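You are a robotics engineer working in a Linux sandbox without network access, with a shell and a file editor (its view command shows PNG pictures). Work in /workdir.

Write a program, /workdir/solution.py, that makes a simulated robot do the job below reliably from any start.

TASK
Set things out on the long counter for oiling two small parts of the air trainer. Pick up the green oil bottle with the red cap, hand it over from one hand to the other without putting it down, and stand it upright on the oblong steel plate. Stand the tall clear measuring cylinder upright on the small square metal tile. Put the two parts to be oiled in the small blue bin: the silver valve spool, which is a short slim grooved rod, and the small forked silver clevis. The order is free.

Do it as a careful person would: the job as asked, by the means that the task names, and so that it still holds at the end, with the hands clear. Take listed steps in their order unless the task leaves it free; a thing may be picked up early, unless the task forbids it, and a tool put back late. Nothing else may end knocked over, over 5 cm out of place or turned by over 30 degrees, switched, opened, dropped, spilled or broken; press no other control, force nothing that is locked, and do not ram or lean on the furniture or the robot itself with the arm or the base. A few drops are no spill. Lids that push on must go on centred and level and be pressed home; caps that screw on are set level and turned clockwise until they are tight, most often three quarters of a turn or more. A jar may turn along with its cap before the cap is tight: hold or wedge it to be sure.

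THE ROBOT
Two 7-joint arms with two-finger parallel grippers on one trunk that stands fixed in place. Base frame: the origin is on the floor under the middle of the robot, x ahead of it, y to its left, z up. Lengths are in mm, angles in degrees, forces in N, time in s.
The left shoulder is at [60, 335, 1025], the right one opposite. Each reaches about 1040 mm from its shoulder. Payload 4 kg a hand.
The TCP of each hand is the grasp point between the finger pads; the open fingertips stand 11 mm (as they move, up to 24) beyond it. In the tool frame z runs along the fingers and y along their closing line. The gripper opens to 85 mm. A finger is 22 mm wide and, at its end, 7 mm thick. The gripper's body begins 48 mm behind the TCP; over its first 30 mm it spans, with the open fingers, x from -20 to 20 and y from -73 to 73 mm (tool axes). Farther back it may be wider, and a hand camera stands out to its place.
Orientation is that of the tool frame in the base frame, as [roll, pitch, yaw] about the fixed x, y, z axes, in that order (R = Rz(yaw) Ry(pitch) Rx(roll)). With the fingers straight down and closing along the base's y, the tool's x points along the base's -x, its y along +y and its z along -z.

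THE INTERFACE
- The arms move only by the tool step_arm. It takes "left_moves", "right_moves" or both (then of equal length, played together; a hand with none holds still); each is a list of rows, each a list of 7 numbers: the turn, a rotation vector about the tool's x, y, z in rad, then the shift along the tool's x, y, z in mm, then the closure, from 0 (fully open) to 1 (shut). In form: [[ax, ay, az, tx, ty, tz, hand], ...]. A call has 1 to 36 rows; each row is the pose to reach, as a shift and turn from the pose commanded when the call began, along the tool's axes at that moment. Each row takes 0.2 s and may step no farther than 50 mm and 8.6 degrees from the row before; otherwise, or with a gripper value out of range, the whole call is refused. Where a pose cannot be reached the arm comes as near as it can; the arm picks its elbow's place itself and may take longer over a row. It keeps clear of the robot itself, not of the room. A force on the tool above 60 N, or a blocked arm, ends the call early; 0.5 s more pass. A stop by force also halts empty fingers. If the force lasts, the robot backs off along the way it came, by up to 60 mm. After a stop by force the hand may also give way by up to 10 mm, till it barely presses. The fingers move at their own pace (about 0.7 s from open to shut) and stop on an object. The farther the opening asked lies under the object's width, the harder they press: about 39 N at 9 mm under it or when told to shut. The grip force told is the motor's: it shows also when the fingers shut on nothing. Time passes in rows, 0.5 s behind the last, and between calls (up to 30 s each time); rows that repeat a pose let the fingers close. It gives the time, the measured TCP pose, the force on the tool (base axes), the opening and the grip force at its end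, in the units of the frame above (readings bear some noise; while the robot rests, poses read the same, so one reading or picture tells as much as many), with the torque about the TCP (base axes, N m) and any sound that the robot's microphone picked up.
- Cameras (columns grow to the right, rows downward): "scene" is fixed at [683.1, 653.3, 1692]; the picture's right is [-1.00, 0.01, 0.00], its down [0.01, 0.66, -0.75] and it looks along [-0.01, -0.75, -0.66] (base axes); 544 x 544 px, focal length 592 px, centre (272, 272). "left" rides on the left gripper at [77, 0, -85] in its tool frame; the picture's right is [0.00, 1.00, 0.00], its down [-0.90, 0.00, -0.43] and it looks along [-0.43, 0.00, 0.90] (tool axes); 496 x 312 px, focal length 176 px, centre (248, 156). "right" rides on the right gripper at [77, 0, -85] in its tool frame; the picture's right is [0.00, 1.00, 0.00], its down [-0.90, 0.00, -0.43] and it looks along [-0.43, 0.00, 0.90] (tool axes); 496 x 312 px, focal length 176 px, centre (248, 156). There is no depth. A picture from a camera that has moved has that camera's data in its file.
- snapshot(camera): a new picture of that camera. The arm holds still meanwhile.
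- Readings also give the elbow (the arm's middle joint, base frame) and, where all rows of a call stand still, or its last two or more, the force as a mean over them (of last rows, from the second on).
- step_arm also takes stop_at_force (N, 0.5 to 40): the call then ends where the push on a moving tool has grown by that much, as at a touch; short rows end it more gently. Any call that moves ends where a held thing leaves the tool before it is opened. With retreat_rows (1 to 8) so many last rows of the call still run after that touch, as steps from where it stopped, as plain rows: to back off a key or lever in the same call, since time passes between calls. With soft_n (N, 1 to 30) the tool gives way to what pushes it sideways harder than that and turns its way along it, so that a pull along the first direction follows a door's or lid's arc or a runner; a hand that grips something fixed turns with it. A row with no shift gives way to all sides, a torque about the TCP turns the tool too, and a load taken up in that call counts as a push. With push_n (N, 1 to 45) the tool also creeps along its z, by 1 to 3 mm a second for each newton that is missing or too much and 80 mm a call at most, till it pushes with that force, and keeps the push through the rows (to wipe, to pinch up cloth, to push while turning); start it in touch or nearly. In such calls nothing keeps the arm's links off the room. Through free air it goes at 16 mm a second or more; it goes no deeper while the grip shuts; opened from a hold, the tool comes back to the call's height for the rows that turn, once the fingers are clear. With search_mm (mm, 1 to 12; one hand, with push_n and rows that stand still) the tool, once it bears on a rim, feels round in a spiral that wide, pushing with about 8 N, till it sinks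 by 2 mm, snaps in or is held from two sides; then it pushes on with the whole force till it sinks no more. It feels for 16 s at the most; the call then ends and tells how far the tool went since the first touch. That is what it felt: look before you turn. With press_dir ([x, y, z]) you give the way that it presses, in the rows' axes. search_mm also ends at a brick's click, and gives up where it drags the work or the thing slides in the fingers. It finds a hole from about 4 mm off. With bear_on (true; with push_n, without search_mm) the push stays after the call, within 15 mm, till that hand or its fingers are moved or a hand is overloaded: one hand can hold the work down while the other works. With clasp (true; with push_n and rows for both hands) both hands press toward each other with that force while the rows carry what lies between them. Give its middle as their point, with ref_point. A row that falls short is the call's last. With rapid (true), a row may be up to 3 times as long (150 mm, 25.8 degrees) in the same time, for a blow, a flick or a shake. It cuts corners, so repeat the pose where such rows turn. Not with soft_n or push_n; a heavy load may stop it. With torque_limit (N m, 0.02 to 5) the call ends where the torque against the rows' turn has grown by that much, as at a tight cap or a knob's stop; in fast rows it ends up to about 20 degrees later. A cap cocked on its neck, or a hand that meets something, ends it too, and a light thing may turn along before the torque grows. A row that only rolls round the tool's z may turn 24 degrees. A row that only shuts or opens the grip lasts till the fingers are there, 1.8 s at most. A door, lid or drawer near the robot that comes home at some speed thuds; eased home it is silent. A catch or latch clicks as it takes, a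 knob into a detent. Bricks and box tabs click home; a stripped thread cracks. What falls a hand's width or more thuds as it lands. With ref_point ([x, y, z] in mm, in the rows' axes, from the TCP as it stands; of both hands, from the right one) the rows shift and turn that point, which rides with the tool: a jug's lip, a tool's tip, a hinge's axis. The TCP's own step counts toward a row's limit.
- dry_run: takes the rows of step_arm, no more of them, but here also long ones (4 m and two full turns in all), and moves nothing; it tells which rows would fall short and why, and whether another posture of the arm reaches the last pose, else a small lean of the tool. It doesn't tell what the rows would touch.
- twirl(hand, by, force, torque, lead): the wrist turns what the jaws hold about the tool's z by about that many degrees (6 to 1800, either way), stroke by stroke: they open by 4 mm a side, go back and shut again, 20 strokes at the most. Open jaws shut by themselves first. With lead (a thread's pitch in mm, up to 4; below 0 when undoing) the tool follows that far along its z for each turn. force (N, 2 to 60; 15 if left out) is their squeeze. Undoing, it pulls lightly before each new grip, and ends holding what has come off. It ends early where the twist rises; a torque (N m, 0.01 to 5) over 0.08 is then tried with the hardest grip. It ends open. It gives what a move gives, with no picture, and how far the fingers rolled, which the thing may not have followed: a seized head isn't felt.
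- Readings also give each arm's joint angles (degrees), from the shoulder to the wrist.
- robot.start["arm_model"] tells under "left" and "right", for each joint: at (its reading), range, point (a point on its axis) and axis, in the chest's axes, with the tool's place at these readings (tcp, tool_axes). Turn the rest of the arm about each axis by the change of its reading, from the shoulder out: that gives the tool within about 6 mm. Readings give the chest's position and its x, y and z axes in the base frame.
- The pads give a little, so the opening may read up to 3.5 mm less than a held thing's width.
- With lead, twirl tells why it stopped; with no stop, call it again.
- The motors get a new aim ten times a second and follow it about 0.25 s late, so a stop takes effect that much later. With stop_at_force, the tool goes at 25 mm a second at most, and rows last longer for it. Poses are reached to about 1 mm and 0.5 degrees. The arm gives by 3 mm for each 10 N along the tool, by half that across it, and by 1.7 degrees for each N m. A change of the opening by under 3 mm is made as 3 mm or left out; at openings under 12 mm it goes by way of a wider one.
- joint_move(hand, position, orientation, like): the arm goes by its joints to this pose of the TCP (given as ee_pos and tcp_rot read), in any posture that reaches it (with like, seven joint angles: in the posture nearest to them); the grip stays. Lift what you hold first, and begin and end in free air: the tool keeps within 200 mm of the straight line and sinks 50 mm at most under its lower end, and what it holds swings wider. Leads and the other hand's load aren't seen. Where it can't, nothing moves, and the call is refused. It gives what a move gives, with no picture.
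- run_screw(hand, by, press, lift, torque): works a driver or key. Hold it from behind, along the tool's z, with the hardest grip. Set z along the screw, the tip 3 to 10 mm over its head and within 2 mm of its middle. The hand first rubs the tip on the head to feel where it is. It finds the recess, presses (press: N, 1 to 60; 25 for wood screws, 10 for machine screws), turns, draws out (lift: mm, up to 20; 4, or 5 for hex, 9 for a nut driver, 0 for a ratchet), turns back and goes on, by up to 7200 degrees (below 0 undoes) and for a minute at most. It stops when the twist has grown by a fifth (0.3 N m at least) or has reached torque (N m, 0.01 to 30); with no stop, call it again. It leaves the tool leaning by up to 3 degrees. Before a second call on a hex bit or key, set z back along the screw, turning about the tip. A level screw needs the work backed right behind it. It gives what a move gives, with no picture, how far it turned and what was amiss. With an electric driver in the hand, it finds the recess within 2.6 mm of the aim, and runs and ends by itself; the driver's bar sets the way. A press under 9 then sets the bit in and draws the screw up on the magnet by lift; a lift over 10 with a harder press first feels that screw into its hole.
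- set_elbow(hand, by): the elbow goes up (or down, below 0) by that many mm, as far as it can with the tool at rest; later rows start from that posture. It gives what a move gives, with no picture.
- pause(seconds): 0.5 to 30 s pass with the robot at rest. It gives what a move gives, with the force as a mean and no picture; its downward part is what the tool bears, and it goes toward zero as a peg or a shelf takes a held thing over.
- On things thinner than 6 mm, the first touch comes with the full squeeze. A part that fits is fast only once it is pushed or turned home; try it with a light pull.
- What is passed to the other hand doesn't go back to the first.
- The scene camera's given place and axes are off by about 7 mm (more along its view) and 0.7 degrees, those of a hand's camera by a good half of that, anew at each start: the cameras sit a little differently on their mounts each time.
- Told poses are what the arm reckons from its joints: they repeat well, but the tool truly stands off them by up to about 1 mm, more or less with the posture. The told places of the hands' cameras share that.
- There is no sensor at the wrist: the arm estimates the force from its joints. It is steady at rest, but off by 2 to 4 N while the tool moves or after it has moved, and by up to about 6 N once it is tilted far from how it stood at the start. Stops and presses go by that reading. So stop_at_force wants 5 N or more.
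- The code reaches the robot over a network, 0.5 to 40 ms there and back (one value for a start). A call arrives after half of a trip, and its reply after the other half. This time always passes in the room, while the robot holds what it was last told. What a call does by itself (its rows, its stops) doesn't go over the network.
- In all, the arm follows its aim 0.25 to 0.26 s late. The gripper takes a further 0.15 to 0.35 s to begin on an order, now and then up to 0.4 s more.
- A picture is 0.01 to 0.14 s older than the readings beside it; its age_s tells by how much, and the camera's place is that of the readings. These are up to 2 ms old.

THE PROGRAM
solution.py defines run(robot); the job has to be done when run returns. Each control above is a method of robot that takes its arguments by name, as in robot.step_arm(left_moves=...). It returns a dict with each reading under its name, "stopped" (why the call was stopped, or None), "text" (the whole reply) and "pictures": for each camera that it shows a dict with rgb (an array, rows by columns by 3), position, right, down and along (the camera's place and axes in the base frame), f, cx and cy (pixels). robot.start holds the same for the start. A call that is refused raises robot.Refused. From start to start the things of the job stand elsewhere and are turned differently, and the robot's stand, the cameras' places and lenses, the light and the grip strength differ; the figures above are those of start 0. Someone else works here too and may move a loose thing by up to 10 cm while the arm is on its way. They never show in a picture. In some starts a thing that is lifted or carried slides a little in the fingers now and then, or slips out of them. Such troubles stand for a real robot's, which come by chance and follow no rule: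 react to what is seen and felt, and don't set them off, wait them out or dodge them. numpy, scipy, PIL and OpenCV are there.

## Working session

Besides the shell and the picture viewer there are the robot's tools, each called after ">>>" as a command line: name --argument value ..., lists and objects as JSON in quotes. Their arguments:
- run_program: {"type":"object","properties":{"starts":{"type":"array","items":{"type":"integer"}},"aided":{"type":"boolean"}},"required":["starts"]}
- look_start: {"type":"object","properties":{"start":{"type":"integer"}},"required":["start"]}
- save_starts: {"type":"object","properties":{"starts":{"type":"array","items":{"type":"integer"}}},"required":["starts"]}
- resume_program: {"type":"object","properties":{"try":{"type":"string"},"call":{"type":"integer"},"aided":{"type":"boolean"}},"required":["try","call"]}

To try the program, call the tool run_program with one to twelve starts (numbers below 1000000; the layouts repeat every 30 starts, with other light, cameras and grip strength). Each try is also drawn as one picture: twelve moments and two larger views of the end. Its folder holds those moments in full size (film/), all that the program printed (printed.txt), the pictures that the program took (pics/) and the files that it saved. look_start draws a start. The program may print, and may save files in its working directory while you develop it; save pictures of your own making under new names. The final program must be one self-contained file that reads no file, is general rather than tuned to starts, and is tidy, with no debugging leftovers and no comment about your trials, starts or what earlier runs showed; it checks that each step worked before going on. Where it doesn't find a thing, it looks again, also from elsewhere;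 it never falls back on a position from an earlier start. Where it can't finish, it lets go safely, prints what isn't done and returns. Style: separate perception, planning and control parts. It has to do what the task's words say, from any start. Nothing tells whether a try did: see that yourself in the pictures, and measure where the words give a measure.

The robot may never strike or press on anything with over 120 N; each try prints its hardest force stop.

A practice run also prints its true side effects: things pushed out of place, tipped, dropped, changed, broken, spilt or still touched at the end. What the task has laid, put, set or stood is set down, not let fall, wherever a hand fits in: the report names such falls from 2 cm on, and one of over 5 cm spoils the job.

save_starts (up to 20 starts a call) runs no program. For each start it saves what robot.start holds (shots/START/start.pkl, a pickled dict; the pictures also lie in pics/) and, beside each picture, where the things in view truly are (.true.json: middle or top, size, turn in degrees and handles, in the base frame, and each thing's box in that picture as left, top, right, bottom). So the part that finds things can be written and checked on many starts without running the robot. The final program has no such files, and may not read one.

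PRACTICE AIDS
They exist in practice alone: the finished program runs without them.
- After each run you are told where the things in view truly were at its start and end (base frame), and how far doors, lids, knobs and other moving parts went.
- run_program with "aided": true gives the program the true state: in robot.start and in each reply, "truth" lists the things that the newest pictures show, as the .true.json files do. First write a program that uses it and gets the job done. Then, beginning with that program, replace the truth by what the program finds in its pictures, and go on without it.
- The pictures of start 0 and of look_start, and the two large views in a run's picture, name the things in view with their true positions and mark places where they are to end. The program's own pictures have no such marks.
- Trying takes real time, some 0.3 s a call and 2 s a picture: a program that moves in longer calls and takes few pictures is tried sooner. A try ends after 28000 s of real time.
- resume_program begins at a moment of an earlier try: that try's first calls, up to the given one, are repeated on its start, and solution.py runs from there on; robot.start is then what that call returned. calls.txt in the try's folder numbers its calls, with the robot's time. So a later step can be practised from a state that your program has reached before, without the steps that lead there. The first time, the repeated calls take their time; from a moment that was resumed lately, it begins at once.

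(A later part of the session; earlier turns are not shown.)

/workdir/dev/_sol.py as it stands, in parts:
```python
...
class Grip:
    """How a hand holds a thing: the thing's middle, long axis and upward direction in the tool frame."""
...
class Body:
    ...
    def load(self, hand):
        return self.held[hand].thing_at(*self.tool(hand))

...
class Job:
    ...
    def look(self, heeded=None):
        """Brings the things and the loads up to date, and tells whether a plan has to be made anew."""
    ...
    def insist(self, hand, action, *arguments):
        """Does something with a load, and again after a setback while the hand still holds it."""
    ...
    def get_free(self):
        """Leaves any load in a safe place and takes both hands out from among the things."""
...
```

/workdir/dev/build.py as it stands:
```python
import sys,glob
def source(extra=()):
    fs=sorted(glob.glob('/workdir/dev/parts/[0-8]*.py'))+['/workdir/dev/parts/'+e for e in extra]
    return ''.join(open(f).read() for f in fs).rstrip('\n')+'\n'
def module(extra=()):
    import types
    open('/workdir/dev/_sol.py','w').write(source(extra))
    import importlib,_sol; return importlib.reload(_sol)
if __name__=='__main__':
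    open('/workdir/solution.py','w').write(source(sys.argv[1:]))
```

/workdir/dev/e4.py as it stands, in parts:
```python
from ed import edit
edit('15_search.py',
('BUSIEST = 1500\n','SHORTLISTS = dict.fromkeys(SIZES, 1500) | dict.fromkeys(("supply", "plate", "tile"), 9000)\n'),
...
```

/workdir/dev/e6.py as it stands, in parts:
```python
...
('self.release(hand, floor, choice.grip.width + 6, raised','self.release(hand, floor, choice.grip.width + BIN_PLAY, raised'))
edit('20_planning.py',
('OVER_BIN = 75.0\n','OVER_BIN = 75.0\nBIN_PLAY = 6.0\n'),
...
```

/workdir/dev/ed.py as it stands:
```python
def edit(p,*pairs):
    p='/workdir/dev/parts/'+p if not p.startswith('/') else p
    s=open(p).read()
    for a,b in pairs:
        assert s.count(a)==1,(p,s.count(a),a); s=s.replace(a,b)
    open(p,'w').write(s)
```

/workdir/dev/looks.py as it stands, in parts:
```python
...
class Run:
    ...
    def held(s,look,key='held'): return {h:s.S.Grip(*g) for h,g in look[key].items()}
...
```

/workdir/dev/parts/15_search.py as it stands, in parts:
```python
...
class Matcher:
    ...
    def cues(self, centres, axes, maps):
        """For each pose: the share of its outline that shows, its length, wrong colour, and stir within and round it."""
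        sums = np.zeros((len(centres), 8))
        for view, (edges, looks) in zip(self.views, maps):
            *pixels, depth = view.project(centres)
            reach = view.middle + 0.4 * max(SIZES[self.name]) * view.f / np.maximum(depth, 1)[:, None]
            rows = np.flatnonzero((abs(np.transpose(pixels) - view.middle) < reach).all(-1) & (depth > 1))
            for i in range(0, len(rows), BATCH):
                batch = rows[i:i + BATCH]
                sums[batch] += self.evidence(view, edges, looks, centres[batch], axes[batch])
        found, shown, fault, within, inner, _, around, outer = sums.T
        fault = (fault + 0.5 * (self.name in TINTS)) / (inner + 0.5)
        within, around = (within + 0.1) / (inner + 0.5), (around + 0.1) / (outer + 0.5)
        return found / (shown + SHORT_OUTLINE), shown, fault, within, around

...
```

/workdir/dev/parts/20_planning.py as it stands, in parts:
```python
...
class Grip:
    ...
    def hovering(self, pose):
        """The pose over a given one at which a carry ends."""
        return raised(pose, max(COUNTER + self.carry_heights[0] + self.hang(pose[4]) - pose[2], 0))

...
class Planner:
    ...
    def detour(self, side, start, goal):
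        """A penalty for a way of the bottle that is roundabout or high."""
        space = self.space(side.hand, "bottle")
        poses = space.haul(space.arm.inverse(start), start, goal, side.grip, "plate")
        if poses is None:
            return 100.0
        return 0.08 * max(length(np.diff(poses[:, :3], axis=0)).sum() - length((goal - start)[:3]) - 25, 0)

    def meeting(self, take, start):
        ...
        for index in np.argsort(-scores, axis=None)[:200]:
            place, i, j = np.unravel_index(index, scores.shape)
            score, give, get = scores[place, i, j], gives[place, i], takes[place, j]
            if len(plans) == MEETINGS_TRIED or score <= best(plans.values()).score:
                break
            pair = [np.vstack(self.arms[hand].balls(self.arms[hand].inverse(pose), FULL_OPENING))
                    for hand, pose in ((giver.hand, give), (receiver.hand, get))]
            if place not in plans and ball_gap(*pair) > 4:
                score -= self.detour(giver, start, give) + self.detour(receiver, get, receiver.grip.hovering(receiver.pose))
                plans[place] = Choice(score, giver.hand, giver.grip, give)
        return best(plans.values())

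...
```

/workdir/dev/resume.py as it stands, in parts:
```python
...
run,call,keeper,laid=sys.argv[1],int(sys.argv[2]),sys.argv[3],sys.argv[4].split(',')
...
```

```bash
cd /workdir/dev; cat > lint.py <<'E'
import ast,re,build,collections
src=build.source(); tree=ast.parse(src); lines=src.split('\n')
print(len(lines),'lines')
for i,l in enumerate(lines,1):
    if len(l)>120: print('long',i,len(l),l.strip()[:80])
    if l!=l.rstrip(): print('trailing',i)
uses=collections.Counter()
for n in ast.walk(tree):
    if isinstance(n,ast.Name) and isinstance(n.ctx,ast.Load): uses[n.id]+=1
    if isinstance(n,ast.Attribute) and isinstance(n.ctx,ast.Load): uses[n.attr]+=1
for n in ast.walk(tree):
    if isinstance(n,(ast.FunctionDef,ast.ClassDef)) and not uses[n.name] and not n.name.startswith('__'): print('unused def',n.name)
    if isinstance(n,(ast.Import,ast.ImportFrom)):
        for a in n.names:
            if not uses[a.asname or a.name]: print('unused import',a.name)
    if isinstance(n,ast.Attribute) and isinstance(n.ctx,ast.Store) and not uses[n.attr]: print('unused attr',n.attr)
    if isinstance(n,ast.FunctionDef):
        loc={m.id for m in ast.walk(n) if isinstance(m,ast.Name) and isinstance(m.ctx,ast.Load)}
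        for m in ast.walk(n):
            if isinstance(m,ast.Name) and isinstance(m.ctx,ast.Store) and m.id not in loc and m.id!='_': print('unused local',n.name,m.id)
            if isinstance(m,ast.arg) and m.arg not in loc and m.arg not in('self','_'): print('unused arg',n.name,m.arg)
        if n.end_lineno-n.lineno>36: print('long function',n.name,n.end_lineno-n.lineno)
top=set()
for n in tree.body:
    if isinstance(n,ast.Assign):
        for t in n.targets:
            if t.id in top: print('twice',t.id)
            top.add(t.id)
            if not uses[t.id]: print('unused const',t.id)
import builtins
defined={n.id for n in ast.walk(tree) if isinstance(n,ast.Name) and isinstance(n.ctx,ast.Store)}|{n.name for n in ast.walk(tree) if isinstance(n,(ast.FunctionDef,ast.ClassDef))}|{n.arg for n in ast.walk(tree) if isinstance(n,ast.arg)}|{a.asname or a.name for n in ast.walk(tree) if isinstance(n,(ast.Import,ast.ImportFrom)) for a in n.names}|set(dir(builtins))|{n.name for n in ast.walk(tree) if isinstance(n,ast.ExceptHandler)}
print('undefined',{n.id for n in ast.walk(tree) if isinstance(n,ast.Name) and n.id not in defined})
print(re.findall(r'\n{4,}',src).__len__(),'triple blanks')
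print([l.strip() for l in lines if '#' in l and '-----' not in l])
E
python3 lint.py
```

```text
2072 lines
long 517 121 """For each pose: the share of its outline that shows, its length, wrong colour,
long 1531 124 score -= self.detour(giver, start, give) + self.detour(receiver, get, receiver.g
unused def run
long function grasp 39
undefined set()
0 triple blanks
['# The things and the robot', 'SIZES = {  # in the order in which they are looked for, the plainest first', 'PROFILES = {  # (height, radius) of the two vessels', "# Perception: pictures and the cameras' true places", "# Perception: the things' outlines", '# Perception: finding things', '# Perception: keeping track of the things', '# Planning: the arms', "ARM_WEIGHTS = (18.2, 20.4, 11.1)  # the arm's weight as shared out to its elbow, wrist and TCP", '# Planning: free space and paths', "OVER_RIM = 2.0  # a part skims the bin's rim, so that it can't fall far into the bin", "FURNITURE = [(-10, 0, 0, 0, 0, 60, 0, 2000), (1100, -1330, 0, 500, 500, 0, 0, 2000)]  # the trunk, the counter's end", '# Planning: grips and the order of the work', "PART_GRIPS = (  # the fingers' play, shifts, gaps and leeway: roomy grips first, then those for tight places", '# Ways to take and to leave things', '# Whole transfers', '# The order', '# Control: the arms', '# Control: the job', '# Looking', '# Moving', '# Skills', '# The whole']
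```

```bash
cd /workdir/dev; python3 - <<'E'
from ed import edit
edit('15_search.py',("the share of its outline that shows, its length, wrong colour, and stir within and round it.","the share of its outline that shows, its length, wrong colour, stir within and round it."))
edit('20_planning.py',("""                score -= self.detour(giver, start, give) + self.detour(receiver, get, receiver.grip.hovering(receiver.pose))
""","""                score -= self.detour(giver, start, give)
                score -= self.detour(receiver, get, receiver.grip.hovering(receiver.pose))
"""))
E
python3 lint.py | head -5; cat resume.py
```

```text
2073 lines
unused def run
long function grasp 39
undefined set()
0 triple blanks
"""resume.py RUN CALL keeper laid,laid [code]: builds solution.py for resume_program"""
import sys,pickle,build,numpy as np
run,call,keeper,laid=sys.argv[1],int(sys.argv[2]),sys.argv[3],sys.argv[4].split(',')
L=pickle.load(open(f'/workdir/runs/{run}/log.pkl','rb')); lk=[l for l in pickle.load(open(f'/workdir/runs/{run}/looks.pkl','rb')) if l['call']-1<=call][-1]
def pl(x): return {k:pl(v) for k,v in x.items()} if isinstance(x,dict) else np.array(x).tolist()
R=dict(start=dict(arm_model=pl(L[0][2]['arm_model'])),keeper=None if keeper=='-' else keeper,laid=laid,mounts=pl(lk['mounts']),things={n:(pl(t[1]),pl(t[2])) for n,t in lk['after'].items()},code=sys.argv[5] if len(sys.argv)>5 else '')
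open('/workdir/solution.py','w').write(build.source(['90_truth.py']).replace('RESUME={}',f'RESUME={R!r}'))
```

```bash
cd /workdir/dev; python3 - <<'E'
import pickle,subprocess,numpy as np
lk=[l for l in pickle.load(open('/workdir/runs/022_start79/looks.pkl','rb')) if l['call']-1==240][0]
g=lk['held_after']['right']
code=f"""
s.body.closure['right']=1-9/85
s.body.held['right']=Grip('clevis',20,np.array({g[2].tolist()}),np.array({g[3].tolist()}),np.array({g[4].tolist()}),0,24)
try: s.insist('right',s.lay_in_bin,'right')
except Setback as e:
    print('Planning anew',e); s.get_free(); s.look()
"""
subprocess.run(['python3','resume.py','022_start79','240','left','',code])
E
sed -n 236,243p ../runs/022_start79/calls.txt | cut -c1-120
```

```text
236 298.5 s snapshot
237 304.6 s step_arm
238 304.6 s snapshot
239 304.6 s snapshot
240 304.6 s snapshot
241 306.9 s step_arm
242 306.9 s snapshot
243 306.9 s snapshot
```

>>> resume_program --try "022_start79" --call 237 --aided true

```text
start 79: the program ran to its end; ended at 478 s after 223 calls; force stops 0; side effects: none; picture: runs/024_start79/film.png
truly, at the start (base frame, mm): air tool oil can middle [475.0, -435.0, 985.0], turned -52.0 degrees; steel slide plate middle [739.0, -118.0, 906.0], turned -175.0 degrees; measuring cylinder middle [710.0, -371.0, 985.0], turned -70.0 degrees; polished metal tile middle [750.0, 71.0, 904.0], turned -46.0 degrees; valve spool middle [780.0, 268.0, 983.0], turned -90.0 degrees; bin blue top [554.0, -71.0, 903.0], turned -86.0 degrees; rod clevis middle [582.0, -305.0, 910.0], turned 169.0 degrees; parts bin middle [554.0, -71.0, 925.0], turned -86.0 degrees
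truly, at the end (base frame, mm): air tool oil can middle [739.0, -118.0, 997.0], turned 137.0 degrees; steel slide plate middle [739.0, -118.0, 906.0], turned -175.0 degrees; measuring cylinder middle [749.0, 72.0, 994.0], turned -66.0 degrees; polished metal tile middle [750.0, 71.0, 904.0], turned -46.0 degrees; valve spool middle [528.0, -63.0, 911.0], turned -86.0 degrees; bin blue top [552.0, -60.0, 903.0], turned -86.0 degrees; rod clevis middle [573.0, -52.0, 913.0], turned -131.0 degrees; counter reset button middle [703.0, 470.0, 1108.0], slid to -0.0 (shut 0.0, open 5.0); relay box stop button middle [703.0, 525.0, 1108.0], slid to -0.0 (shut 0.0, open 5.0); relay box start button middle [703.0, 580.0, 1108.0], slid to -0.0 (shut 0.0, open 5.0)
truly, parts that move: counter reset button slides from 0 (shut) to 5 (open) mm: -0 at the start, -0 to -0 on the way, -0 at the end; relay box stop button slides from 0 (shut) to 5 (open) mm: -0 at the start, -0 to -0 on the way, -0 at the end; relay box start button slides from 0 (shut) to 5 (open) mm: -0 at the start, -0 to -0 on the way, -0 at the end; fourth cupboard right door turns from 0 (shut) to 100 (open) degrees: 0 at the start, 0 to 0 on the way, 0 at the end
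  call 15 moved bin [-2.1 10.5  0. ]
Planning anew the bin has moved, so the clevis may hang lower than reckoned
63 clevis r 21 
120 spool l 3 
calls 224 looks 53 cpu 68
```

```bash
cd /workdir/dev; python3 build.py 90_truth.py
```

```text
(no output)
```

>>> run_program --starts '[100,101,102,103,104,105,106,107,108,109]' --aided true

```text
start 100: the program ran to its end; ended at 484 s after 376 calls; force stops 0; side effects: clevis tipped; rod clevis was let fall 4 cm into its place; picture: runs/025_start100/film.png
truly, at the start (base frame, mm): air tool oil can middle [794.0, -535.0, 985.0], turned -152.0 degrees; steel slide plate middle [833.0, -169.0, 906.0], turned 12.0 degrees; measuring cylinder middle [552.0, -162.0, 985.0], turned 170.0 degrees; polished metal tile middle [696.0, -79.0, 904.0], turned -93.0 degrees; valve spool middle [880.0, 270.0, 983.0], turned -90.0 degrees; bin blue top [584.0, 86.0, 903.0], turned 157.0 degrees; rod clevis middle [707.0, -318.0, 910.0], turned -28.0 degrees; parts bin middle [584.0, 86.0, 925.0], turned 157.0 degrees
truly, at the end (base frame, mm): air tool oil can middle [831.0, -168.0, 997.0], turned -91.0 degrees; steel slide plate middle [833.0, -169.0, 906.0], turned 12.0 degrees; measuring cylinder middle [695.0, -79.0, 994.0], turned -177.0 degrees; polished metal tile middle [696.0, -79.0, 904.0], turned -93.0 degrees; valve spool middle [578.0, 100.0, 911.0], turned -158.0 degrees; bin blue top [584.0, 86.0, 903.0], turned 157.0 degrees; rod clevis middle [714.0, -315.0, 925.0], turned 130.0 degrees; counter reset button middle [703.0, 420.0, 1108.0], slid to -0.0 (shut 0.0, open 5.0); relay box stop button middle [703.0, 475.0, 1108.0], slid to -0.0 (shut 0.0, open 5.0); relay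 box start button middle [703.0, 530.0, 1108.0], slid to -0.0 (shut 0.0, open 5.0); relay box power switch middle [709.0, 610.0, 1148.0], turned to 0.0 degrees (shut 0.0, open 90.0)
truly, parts that move: counter reset button slides from 0 (shut) to 5 (open) mm: -0 at the start, -0 to -0 on the way, -0 at the end; relay box stop button slides from 0 (shut) to 5 (open) mm: -0 at the start, -0 to -0 on the way, -0 at the end; relay box start button slides from 0 (shut) to 5 (open) mm: -0 at the start, -0 to -0 on the way, -0 at the end; relay box power switch turns from 0 (shut) to 90 (open) degrees: 0 at the start, 0 to 0 on the way, 0 at the end
17 bottle r 2 
117 cylinder l 36 
164 clevis r 22 
  call 188 step_arm stopped in row 7 (right hand): the held thing left the tool; the commanded pose is now the
Planning anew: the right hand has no hold of the clevis.
  find WRONG clevis [158.  655.1 -15. ]
213 spool l -1 
  call 217 WRONG clevis [158.  655.1 -15. ] tilt 90
Planning anew: the left hand has no hold of the spool.
258 spool l -4 
  find WRONG clevis [167.6 652.5 -15. ]
  call 356 WRONG clevis [167.6 652.5 -15. ] tilt 90
  find WRONG clevis [156.9 655.1 -15. ]
  call 376 WRONG clevis [156.9 655.1 -15. ] tilt 90
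Not done: the clevis isn't known to be set out on or in the bin.
calls 377 looks 62 cpu 144

start 101: the program ran to its end; ended at 649 s after 532 calls; force stops 0; side effects: tile was pushed out of place; picture: runs/025_start101/film.png
truly, at the start (base frame, mm): air tool oil can middle [698.0, -484.0, 985.0], turned 2.0 degrees; steel slide plate middle [888.0, 63.0, 906.0], turned 82.0 degrees; measuring cylinder middle [524.0, -334.0, 985.0], turned -85.0 degrees; polished metal tile middle [789.0, -173.0, 904.0], turned -141.0 degrees; valve spool middle [930.0, 320.0, 983.0], turned -90.0 degrees; bin blue top [662.0, 215.0, 903.0], turned -145.0 degrees; rod clevis middle [640.0, -135.0, 910.0], turned -47.0 degrees; parts bin middle [662.0, 215.0, 925.0], turned -145.0 degrees
truly, at the end (base frame, mm): air tool oil can middle [889.0, 61.0, 997.0], turned -38.0 degrees; steel slide plate middle [888.0, 63.0, 906.0], turned 82.0 degrees; measuring cylinder middle [816.0, -158.0, 994.0], turned -78.0 degrees; polished metal tile middle [814.0, -158.0, 904.0], turned -173.0 degrees; valve spool middle [645.0, 202.0, 911.0], turned -56.0 degrees; bin blue top [662.0, 215.0, 903.0], turned -145.0 degrees; rod clevis middle [677.0, 219.0, 913.0], turned -11.0 degrees
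truly, parts that move: counter reset button slides from 0 (shut) to 5 (open) mm: -0 at the start, -0 to -0 on the way, -0 at the end; relay box stop button slides from 0 (shut) to 5 (open) mm: -0 at the start, -0 to -0 on the way, -0 at the end; relay box start button slides from 0 (shut) to 5 (open) mm: -0 at the start, -0 to -0 on the way, -0 at the end
17 bottle r 14 
  call 48 WRONG bottle [ 3.1  8.8 52. ] tilt 7
  call 52 WRONG bottle [11.1 29.  43.4] tilt 35
  call 56 WRONG bottle [ 4.  27.5 46.1] tilt 30
  call 60 moved tile [22.4 15.5  0. ]
Trying again: the left hand can't get at its place with the bottle.
  call 110 step_arm stopped in row 4 (left hand): the held thing left the tool; the commanded pose is now the 
Planning anew: the left hand has no hold of the bottle.
139 cylinder l 29 
190 clevis l 18 
256 bottle l -28 aside
  call 281 step_arm stopped in row 6 (left hand): the held thing left the tool; the commanded pose is now the 
Planning anew: the left hand has no hold of the bottle.
305 bottle l 30 aside
  call 356 slid bottle to 174
  call 356 WRONG bottle [  3.5  -4.2 -42.6] tilt 5
  call 357 step_arm stopped in row 8 (left hand): the held thing left the tool; the commanded pose is now the 
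Planning anew: the left hand has no hold of the bottle.
382 bottle r 44 
478 spool l -5 
calls 533 looks 100 cpu 189

start 102: the program ran to its end; ended at 348 s after 337 calls; force stops 0; side effects: none; picture: runs/025_start102/film.png
truly, at the start (base frame, mm): air tool oil can middle [489.0, -401.0, 985.0], turned -20.0 degrees; steel slide plate middle [835.0, -37.0, 906.0], turned 141.0 degrees; measuring cylinder middle [508.0, -97.0, 985.0], turned -42.0 degrees; polished metal tile middle [681.0, 25.0, 904.0], turned 70.0 degrees; valve spool middle [780.0, 208.0, 983.0], turned -90.0 degrees; bin blue top [480.0, 157.0, 903.0], turned -37.0 degrees; rod clevis middle [660.0, -239.0, 910.0], turned -73.0 degrees; parts bin middle [480.0, 157.0, 925.0], turned -37.0 degrees; power supply box middle [776.0, 208.0, 937.0], turned -98.0 degrees; counter reset button middle [703.0, 470.0, 1108.0], slid to -0.0 (shut 0.0, open 5.0)
truly, at the end (base frame, mm): air tool oil can middle [835.0, -37.0, 997.0], turned -38.0 degrees; steel slide plate middle [835.0, -37.0, 906.0], turned 141.0 degrees; measuring cylinder middle [681.0, 26.0, 994.0], turned -48.0 degrees; polished metal tile middle [681.0, 25.0, 904.0], turned 70.0 degrees; valve spool middle [464.0, 136.0, 911.0], turned -37.0 degrees; bin blue top [480.0, 157.0, 903.0], turned -37.0 degrees; rod clevis middle [485.0, 171.0, 913.0], turned -83.0 degrees; counter reset button middle [703.0, 470.0, 1108.0], slid to -0.0 (shut 0.0, open 5.0); relay box stop button middle [703.0, 525.0, 1108.0], slid to -0.0 (shut 0.0, open 5.0); parts bin middle [480.0, 157.0, 925.0], turned -37.0 degrees; relay box start button middle [703.0, 580.0, 1108.0], slid to -0.0 (shut 0.0, open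 5.0)
truly, parts that move: counter reset button slides from 0 (shut) to 5 (open) mm: -0 at the start, -0 to -0 on the way, -0 at the end; relay box stop button slides from 0 (shut) to 5 (open) mm: -0 at the start, -0 to -0 on the way, -0 at the end; relay box start button slides from 0 (shut) to 5 (open) mm: -0 at the start, -0 to -0 on the way, -0 at the end; air motor lever turns from -28 (shut) to 28 (open) degrees: 0 at the start, 0 to 0 on the way, 0 at the end; fourth cupboard left door turns from 0 (shut) to 100 (open) degrees: 0 at the start, 0 to 0 on the way, 0 at the end
17 cylinder l 33 
  call 41 slid cylinder to 111
  call 45 slid cylinder to 161
Planning anew: the load has slid too far in the left hand.
57 cylinder l 33 
95 bottle l 18 
192 clevis r 24 
262 spool l -1 
calls 338 looks 71 cpu 113

start 103: the program ran to its end; ended at 340 s after 313 calls; force stops 0; side effects: none; picture: runs/025_start103/film.png
truly, at the start (base frame, mm): air tool oil can middle [643.0, -292.0, 985.0], turned -6.0 degrees; steel slide plate middle [746.0, -81.0, 906.0], turned -19.0 degrees; measuring cylinder middle [556.0, -356.0, 985.0], turned 174.0 degrees; polished metal tile middle [843.0, 55.0, 904.0], turned 162.0 degrees; valve spool middle [905.0, 320.0, 983.0], turned -90.0 degrees; bin blue top [456.0, 120.0, 903.0], turned 0.0 degrees; rod clevis middle [465.0, -18.0, 910.0], turned -83.0 degrees; parts bin middle [456.0, 120.0, 925.0], turned 0.0 degrees
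truly, at the end (base frame, mm): air tool oil can middle [747.0, -81.0, 997.0], turned 171.0 degrees; steel slide plate middle [746.0, -81.0, 906.0], turned -19.0 degrees; measuring cylinder middle [842.0, 56.0, 994.0], turned 179.0 degrees; polished metal tile middle [843.0, 55.0, 904.0], turned 162.0 degrees; valve spool middle [452.0, 117.0, 911.0], turned -45.0 degrees; bin blue top [456.0, 120.0, 903.0], turned 0.0 degrees; rod clevis middle [465.0, 130.0, 913.0], turned -45.0 degrees; counter reset button middle [703.0, 470.0, 1108.0], slid to -0.0 (shut 0.0, open 5.0); relay box stop button middle [703.0, 525.0, 1108.0], slid to -0.0 (shut 0.0, open 5.0); relay box start button middle [703.0, 580.0, 1108.0], slid to -0.0 (shut 0.0, open 5.0); parts bin middle [456.0, 120.0, 925.0], turned 0.0 degrees
truly, parts that move: counter reset button slides from 0 (shut) to 5 (open) mm: -0 at the start, -0 to -0 on the way, -0 at the end; relay box stop button slides from 0 (shut) to 5 (open) mm: -0 at the start, -0 to -0 on the way, -0 at the end; relay box start button slides from 0 (shut) to 5 (open) mm: -0 at the start, -0 to -0 on the way, -0 at the end; drop weight latch handle turns from 0 (shut) to 90 (open) degrees: 0 at the start, 0 to 0 on the way, 0 at the end; fourth cupboard left door turns from 0 (shut) to 100 (open) degrees: 0 at the start, 0 to 0 on the way, 0 at the end; relay box power switch turns from 0 (shut) to 90 (open) degrees: 0 at the start, 0 to 0 on the way, 0 at the end; air trainer valve lever turns from -28 (shut) to 28 (open) degrees: -28 at the start, -28 to -28 on the way, -28 at the end
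17 bottle r 19 
118 cylinder l 36 
181 clevis l 18 
247 spool l 0 
calls 314 looks 66 cpu 108

start 104: the program ran to its end; ended at 341 s after 291 calls; force stops 0; side effects: none; picture: runs/025_start104/film.png
truly, at the start (base frame, mm): air tool oil can middle [460.0, -188.0, 985.0], turned 24.0 degrees; steel slide plate middle [866.0, -238.0, 906.0], turned 68.0 degrees; measuring cylinder middle [680.0, -330.0, 985.0], turned -35.0 degrees; polished metal tile middle [834.0, 30.0, 904.0], turned 13.0 degrees; valve spool middle [728.0, 320.0, 983.0], turned -90.0 degrees; bin blue top [660.0, 150.0, 903.0], turned -28.0 degrees; rod clevis middle [518.0, 106.0, 910.0], turned 81.0 degrees; parts bin middle [660.0, 150.0, 925.0], turned -28.0 degrees; power supply box middle [724.0, 320.0, 937.0], turned -98.0 degrees
truly, at the end (base frame, mm): air tool oil can middle [865.0, -239.0, 997.0], turned -42.0 degrees; steel slide plate middle [866.0, -238.0, 906.0], turned 68.0 degrees; measuring cylinder middle [835.0, 29.0, 994.0], turned -29.0 degrees; polished metal tile middle [834.0, 30.0, 904.0], turned 13.0 degrees; valve spool middle [653.0, 130.0, 911.0], turned -28.0 degrees; bin blue top [661.0, 149.0, 903.0], turned -27.0 degrees; rod clevis middle [672.0, 159.0, 913.0], turned 18.0 degrees; counter reset button middle [703.0, 470.0, 1108.0], slid to -0.0 (shut 0.0, open 5.0); relay box stop button middle [703.0, 525.0, 1108.0], slid to -0.0 (shut 0.0, open 5.0); relay box start button middle [703.0, 580.0, 1108.0], slid to -0.0 (shut 0.0, open 5.0)
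truly, parts that move: counter reset button slides from 0 (shut) to 5 (open) mm: -0 at the start, -0 to -0 on the way, -0 at the end; relay box stop button slides from 0 (shut) to 5 (open) mm: -0 at the start, -0 to -0 on the way, -0 at the end; relay box start button slides from 0 (shut) to 5 (open) mm: -0 at the start, -0 to -0 on the way, -0 at the end; fourth cupboard left door turns from 0 (shut) to 100 (open) degrees: 0 at the start, 0 to 0 on the way, 0 at the end
17 cylinder l 35 
72 bottle l 19 
  call 153 slid bottle to 86
176 clevis l 19 
240 spool l 5 
calls 292 looks 60 cpu 118

start 105: the program ran to its end; ended at 322 s after 285 calls; force stops 0; side effects: none; picture: runs/025_start105/film.png
truly, at the start (base frame, mm): air tool oil can middle [659.0, -400.0, 985.0], turned -89.0 degrees; steel slide plate middle [855.0, -279.0, 906.0], turned 134.0 degrees; measuring cylinder middle [696.0, -232.0, 985.0], turned -45.0 degrees; polished metal tile middle [537.0, 51.0, 904.0], turned 13.0 degrees; valve spool middle [780.0, 191.0, 983.0], turned -90.0 degrees; bin blue top [775.0, 25.0, 903.0], turned 27.0 degrees; rod clevis middle [543.0, -206.0, 910.0], turned 133.0 degrees
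truly, at the end (base frame, mm): air tool oil can middle [853.0, -278.0, 997.0], turned -163.0 degrees; steel slide plate middle [855.0, -279.0, 906.0], turned 134.0 degrees; measuring cylinder middle [542.0, 52.0, 994.0], turned -43.0 degrees; polished metal tile middle [537.0, 51.0, 904.0], turned 13.0 degrees; valve spool middle [737.0, 4.0, 911.0], turned -64.0 degrees; bin blue top [775.0, 25.0, 903.0], turned 27.0 degrees; rod clevis middle [810.0, 44.0, 913.0], turned 119.0 degrees; relay box stop button middle [703.0, 475.0, 1108.0], slid to -0.0 (shut 0.0, open 5.0); relay box start button middle [703.0, 530.0, 1108.0], slid to -0.0 (shut 0.0, open 5.0)
truly, parts that move: counter reset button slides from 0 (shut) to 5 (open) mm: -0 at the start, -0 to -0 on the way, -0 at the end; relay box stop button slides from 0 (shut) to 5 (open) mm: -0 at the start, -0 to -0 on the way, -0 at the end; relay box start button slides from 0 (shut) to 5 (open) mm: -0 at the start, -0 to -0 on the way, -0 at the end; fourth cupboard right door turns from 0 (shut) to 100 (open) degrees: 0 at the start, 0 to 0 on the way, 0 at the end
17 cylinder r 33 
  call 41 slid cylinder to 111
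72 bottle l 7 
163 clevis r 5 
  call 209 moved clevis [13.3 10.4  0. ]
209 spool l -13 
  call 280 moved spool [-25.  -12.3   0. ]
calls 286 looks 58 cpu 101

start 106: the program ran to its end; ended at 362 s after 306 calls; force stops 0; side effects: none; picture: runs/025_start106/film.png
truly, at the start (base frame, mm): air tool oil can middle [456.0, -273.0, 985.0], turned 18.0 degrees; steel slide plate middle [888.0, -71.0, 906.0], turned -132.0 degrees; measuring cylinder middle [628.0, -194.0, 985.0], turned 55.0 degrees; polished metal tile middle [512.0, 59.0, 904.0], turned -62.0 degrees; valve spool middle [780.0, 324.0, 983.0], turned -90.0 degrees; bin blue top [577.0, 267.0, 903.0], turned -163.0 degrees; rod clevis middle [688.0, 81.0, 910.0], turned 107.0 degrees; parts bin middle [577.0, 267.0, 925.0], turned -163.0 degrees
truly, at the end (base frame, mm): air tool oil can middle [888.0, -71.0, 997.0], turned -15.0 degrees; steel slide plate middle [888.0, -71.0, 906.0], turned -132.0 degrees; measuring cylinder middle [512.0, 58.0, 994.0], turned 29.0 degrees; polished metal tile middle [512.0, 59.0, 904.0], turned -62.0 degrees; valve spool middle [573.0, 282.0, 911.0], turned -162.0 degrees; bin blue top [577.0, 267.0, 903.0], turned -163.0 degrees; rod clevis middle [586.0, 252.0, 913.0], turned 152.0 degrees; counter reset button middle [703.0, 520.0, 1108.0], slid to -0.0 (shut 0.0, open 5.0); parts bin middle [577.0, 267.0, 925.0], turned -163.0 degrees; relay box stop button middle [703.0, 575.0, 1108.0], slid to -0.0 (shut 0.0, open 5.0); relay box start button middle [703.0, 630.0, 1108.0], slid to -0.0 (shut 0.0, open 5.0)
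truly, parts that move: counter reset button slides from 0 (shut) to 5 (open) mm: -0 at the start, -0 to -0 on the way, -0 at the end; relay box stop button slides from 0 (shut) to 5 (open) mm: -0 at the start, -0 to -0 on the way, -0 at the end; relay box start button slides from 0 (shut) to 5 (open) mm: -0 at the start, -0 to -0 on the way, -0 at the end; air motor lever turns from -28 (shut) to 28 (open) degrees: 0 at the start, 0 to 0 on the way, 0 at the end; fourth cupboard left door turns from 0 (shut) to 100 (open) degrees: 0 at the start, 0 to 0 on the way, 0 at the end; relay box power switch turns from 0 (shut) to 90 (open) degrees: 0 at the start, 0 to 0 on the way, 0 at the end; air trainer valve lever turns from -28 (shut) to 28 (open) degrees: -28 at the start, -28 to -28 on the way, -28 at the end
17 cylinder l 32 
64 bottle l 14 
168 clevis l 21 
236 spool l 3 
  call 302 moved spool [ 2.9 -8.8  0. ]
calls 307 looks 64 cpu 151

start 107: the program ran to its end; ended at 421 s after 358 calls; force stops 0; side effects: none; picture: runs/025_start107/film.png
truly, at the start (base frame, mm): air tool oil can middle [878.0, -279.0, 985.0], turned -65.0 degrees; steel slide plate middle [894.0, 74.0, 906.0], turned 151.0 degrees; measuring cylinder middle [639.0, -152.0, 985.0], turned 99.0 degrees; polished metal tile middle [665.0, -61.0, 904.0], turned -68.0 degrees; valve spool middle [820.0, 370.0, 983.0], turned -90.0 degrees; bin blue top [461.0, 68.0, 903.0], turned 75.0 degrees; rod clevis middle [647.0, 65.0, 910.0], turned -88.0 degrees; parts bin middle [461.0, 68.0, 925.0], turned 75.0 degrees
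truly, at the end (base frame, mm): air tool oil can middle [893.0, 74.0, 997.0], turned 96.0 degrees; steel slide plate middle [894.0, 74.0, 906.0], turned 151.0 degrees; measuring cylinder middle [666.0, -61.0, 994.0], turned 102.0 degrees; polished metal tile middle [665.0, -61.0, 904.0], turned -68.0 degrees; valve spool middle [488.0, 59.0, 911.0], turned -106.0 degrees; bin blue top [461.0, 68.0, 903.0], turned 75.0 degrees; rod clevis middle [458.0, 55.0, 913.0], turned -106.0 degrees; counter reset button middle [703.0, 520.0, 1108.0], slid to -0.0 (shut 0.0, open 5.0); relay box stop button middle [703.0, 575.0, 1108.0], slid to -0.0 (shut 0.0, open 5.0); relay box start button middle [703.0, 630.0, 1108.0], slid to -0.0 (shut 0.0, open 5.0)
truly, parts that move: counter reset button slides from 0 (shut) to 5 (open) mm: -0 at the start, -0 to -0 on the way, -0 at the end; relay box stop button slides from 0 (shut) to 5 (open) mm: -0 at the start, -0 to -0 on the way, -0 at the end; relay box start button slides from 0 (shut) to 5 (open) mm: -0 at the start, -0 to -0 on the way, -0 at the end; shock absorber rod slides from 0 (shut) to 23 (open) mm: -0 at the start, -0 to -0 on the way, -0 at the end; air trainer valve lever turns from -28 (shut) to 28 (open) degrees: -28 at the start, -28 to -28 on the way, -28 at the end
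17 bottle r 13 
  call 44 slid bottle to 142
Planning anew: the load has slid too far in the right hand.
  call 53 moved bottle [ -4.6 -13.5   0. ]
56 cylinder l 28 
101 bottle r 43 
  call 221 slid bottle to 55
  call 221 WRONG bottle [ -0.6  -0.2 -15. ] tilt 1
226 clevis l 25 
  call 239 moved clevis [ 65.6 -56.5   0. ]
Planning anew: the clevis isn't where it was.
243 clevis l 2 
288 spool l 2 
calls 359 looks 76 cpu 149

start 108: the program ran to its end; ended at 339 s after 311 calls; force stops 0; side effects: none; picture: runs/025_start108/film.png
truly, at the start (base frame, mm): air tool oil can middle [738.0, -332.0, 985.0], turned 131.0 degrees; steel slide plate middle [649.0, -72.0, 906.0], turned 49.0 degrees; measuring cylinder middle [564.0, -379.0, 985.0], turned -175.0 degrees; polished metal tile middle [800.0, -47.0, 904.0], turned 161.0 degrees; valve spool middle [701.0, 270.0, 983.0], turned -90.0 degrees; bin blue top [577.0, 103.0, 903.0], turned 42.0 degrees; rod clevis middle [564.0, -189.0, 910.0], turned 107.0 degrees; parts bin middle [577.0, 103.0, 925.0], turned 42.0 degrees; power supply box middle [697.0, 270.0, 937.0], turned -98.0 degrees
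truly, at the end (base frame, mm): air tool oil can middle [648.0, -74.0, 997.0], turned -99.0 degrees; steel slide plate middle [649.0, -72.0, 906.0], turned 49.0 degrees; measuring cylinder middle [800.0, -46.0, 994.0], turned -170.0 degrees; polished metal tile middle [800.0, -47.0, 904.0], turned 161.0 degrees; valve spool middle [607.0, 127.0, 911.0], turned -48.0 degrees; bin blue top [577.0, 103.0, 903.0], turned 42.0 degrees; rod clevis middle [570.0, 89.0, 913.0], turned 87.0 degrees; counter reset button middle [703.0, 420.0, 1108.0], slid to -0.0 (shut 0.0, open 5.0); relay box stop button middle [703.0, 475.0, 1108.0], slid to -0.0 (shut 0.0, open 5.0); relay box start button middle [703.0, 530.0, 1108.0], slid to -0.0 (shut 0.0, open 5.0)
truly, parts that move: counter reset button slides from 0 (shut) to 5 (open) mm: -0 at the start, -0 to -0 on the way, -0 at the end; relay box stop button slides from 0 (shut) to 5 (open) mm: -0 at the start, -0 to -0 on the way, -0 at the end; relay box start button slides from 0 (shut) to 5 (open) mm: -0 at the start, -0 to -0 on the way, -0 at the end; fourth cupboard right door turns from 0 (shut) to 100 (open) degrees: 0 at the start, 0 to 0 on the way, 0 at the end; fourth cupboard left door turns from 0 (shut) to 100 (open) degrees: 0 at the start, 0 to 0 on the way, 0 at the end
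17 cylinder l 36 
80 clevis l 21 
150 bottle r 15 
253 spool l 7 
  call 306 moved spool [11.1 10.2  0. ]
calls 312 looks 65 cpu 119

start 109: the program ran to its end; ended at 372 s after 328 calls; force stops 0; side effects: none; picture: runs/025_start109/film.png
truly, at the start (base frame, mm): air tool oil can middle [475.0, -435.0, 985.0], turned -52.0 degrees; steel slide plate middle [739.0, -118.0, 906.0], turned -175.0 degrees; measuring cylinder middle [710.0, -371.0, 985.0], turned -71.0 degrees; polished metal tile middle [750.0, 71.0, 904.0], turned -46.0 degrees; valve spool middle [780.0, 268.0, 983.0], turned -90.0 degrees; bin blue top [554.0, -71.0, 903.0], turned -86.0 degrees; rod clevis middle [581.0, -305.0, 910.0], turned 169.0 degrees; parts bin middle [554.0, -71.0, 925.0], turned -86.0 degrees
truly, at the end (base frame, mm): air tool oil can middle [739.0, -118.0, 997.0], turned 132.0 degrees; steel slide plate middle [739.0, -118.0, 906.0], turned -175.0 degrees; measuring cylinder middle [751.0, 70.0, 994.0], turned -67.0 degrees; polished metal tile middle [750.0, 71.0, 904.0], turned -46.0 degrees; valve spool middle [552.0, -54.0, 911.0], turned -176.0 degrees; bin blue top [554.0, -71.0, 903.0], turned -86.0 degrees; rod clevis middle [558.0, -89.0, 913.0], turned 140.0 degrees; counter reset button middle [703.0, 470.0, 1108.0], slid to -0.0 (shut 0.0, open 5.0); relay box stop button middle [703.0, 525.0, 1108.0], slid to -0.0 (shut 0.0, open 5.0); relay box start button middle [703.0, 580.0, 1108.0], slid to -0.0 (shut 0.0, open 5.0)
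truly, parts that move: counter reset button slides from 0 (shut) to 5 (open) mm: -0 at the start, -0 to -0 on the way, -0 at the end; relay box stop button slides from 0 (shut) to 5 (open) mm: -0 at the start, -0 to -0 on the way, -0 at the end; relay box start button slides from 0 (shut) to 5 (open) mm: -0 at the start, -0 to -0 on the way, -0 at the end; relay box power switch turns from 0 (shut) to 90 (open) degrees: 0 at the start, 0 to 0 on the way, 0 at the end; fourth cupboard right door turns from 0 (shut) to 100 (open) degrees: 0 at the start, 0 to 0 on the way, 0 at the end
17 bottle r 15 
130 cylinder r 35 
196 clevis r 22 
262 spool l 3 
calls 329 looks 69 cpu 123
```

```bash
cd /workdir/dev; ls; ls parts; wc -l parts/*; ls /workdir /workdir/runs | head -100
```

```text
_sol.py
base.py
binlog.py
build.py
corr.py
crops.py
cross.py
data.py
e1.py
e2.py
e3.py
e4.py
e5.py
e6.py
ed.py
gaps.py
grips.py
heights.py
inhand.pkl
inhand_pic.py
jumps.py
k2.py
kin.py
kin2.py
lint.py
looks.py
losses.py
m0.png
m1.png
montage.py
ortho.py
parts
parts_ctx5
parts_ctx6
resume.py
show.py
sketch.py
slack.py
slides.py
slides2.py
state.py
t19.py
t_bin.py
t_bin2.py
t_cal.py
t_cues.py
t_find.py
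t_follow.py
t_gate.py
t_green.py
t_hand.py
t_inhand.py
t_inhand2.py
t_inhand3.py
t_part.py
t_plan.py
t_profile.py
t_rank.py
t_replay.py
t_surv.py
t_surv2.py
t_surv3.py
t_tight.py
t_track.py
t_track2.py
t_v.py
t_why.py
thing_pic.py
tilts.py
truth.py
00_head.py
10_perception.py
15_search.py
17_world.py
20_planning.py
30_control.py
90_truth.py
91_survey.py
   174 parts/00_head.py
   265 parts/10_perception.py
   183 parts/15_search.py
   107 parts/17_world.py
   868 parts/20_planning.py
   475 parts/30_control.py
    66 parts/90_truth.py
     6 parts/91_survey.py
  2144 total
/workdir:
dev
pics
runs
shots
solution.py
start0

/workdir/runs:
007_start0
008_start1
008_start2
008_start3
008_start4
008_start5
008_start8
009_start1
009_start10
009_start11
009_start12
009_start13
009_start6
009_start7
009_start9
010_start6
011_start6
012_start14
012_start15
012_start16
012_start17
012_start18
012_start19
012_start6
013_start14
014_start18
015_start18
016_start14
016_start15
016_start17
016_start19
016_start30
016_start31
016_start32
016_start33
017_start15
017_start19
017_start34
017_start35
017_start36
017_start37
018_start38
018_start39
018_start40
018_start41
018_start42
018_start43
018_start44
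018_start45
018_start46
018_start47
018_start48
018_start49
019_start37
019_start38
019_start39
019_start40
019_start41
019_start42
019_start43
019_start44
020_start41
020_start45
020_start46
020_start47
020_start48
020_start49
020_start60
020_start61
020_start62
020_start63
021_start64
021_start65
021_start66
021_start67
021_start68
021_start69
021_start70
021_start71
021_start72
021_start73
022_start65
022_start68
022_start72
022_start74
022_start75
022_start76
022_start77
022_start78
022_start79
022_start90
```

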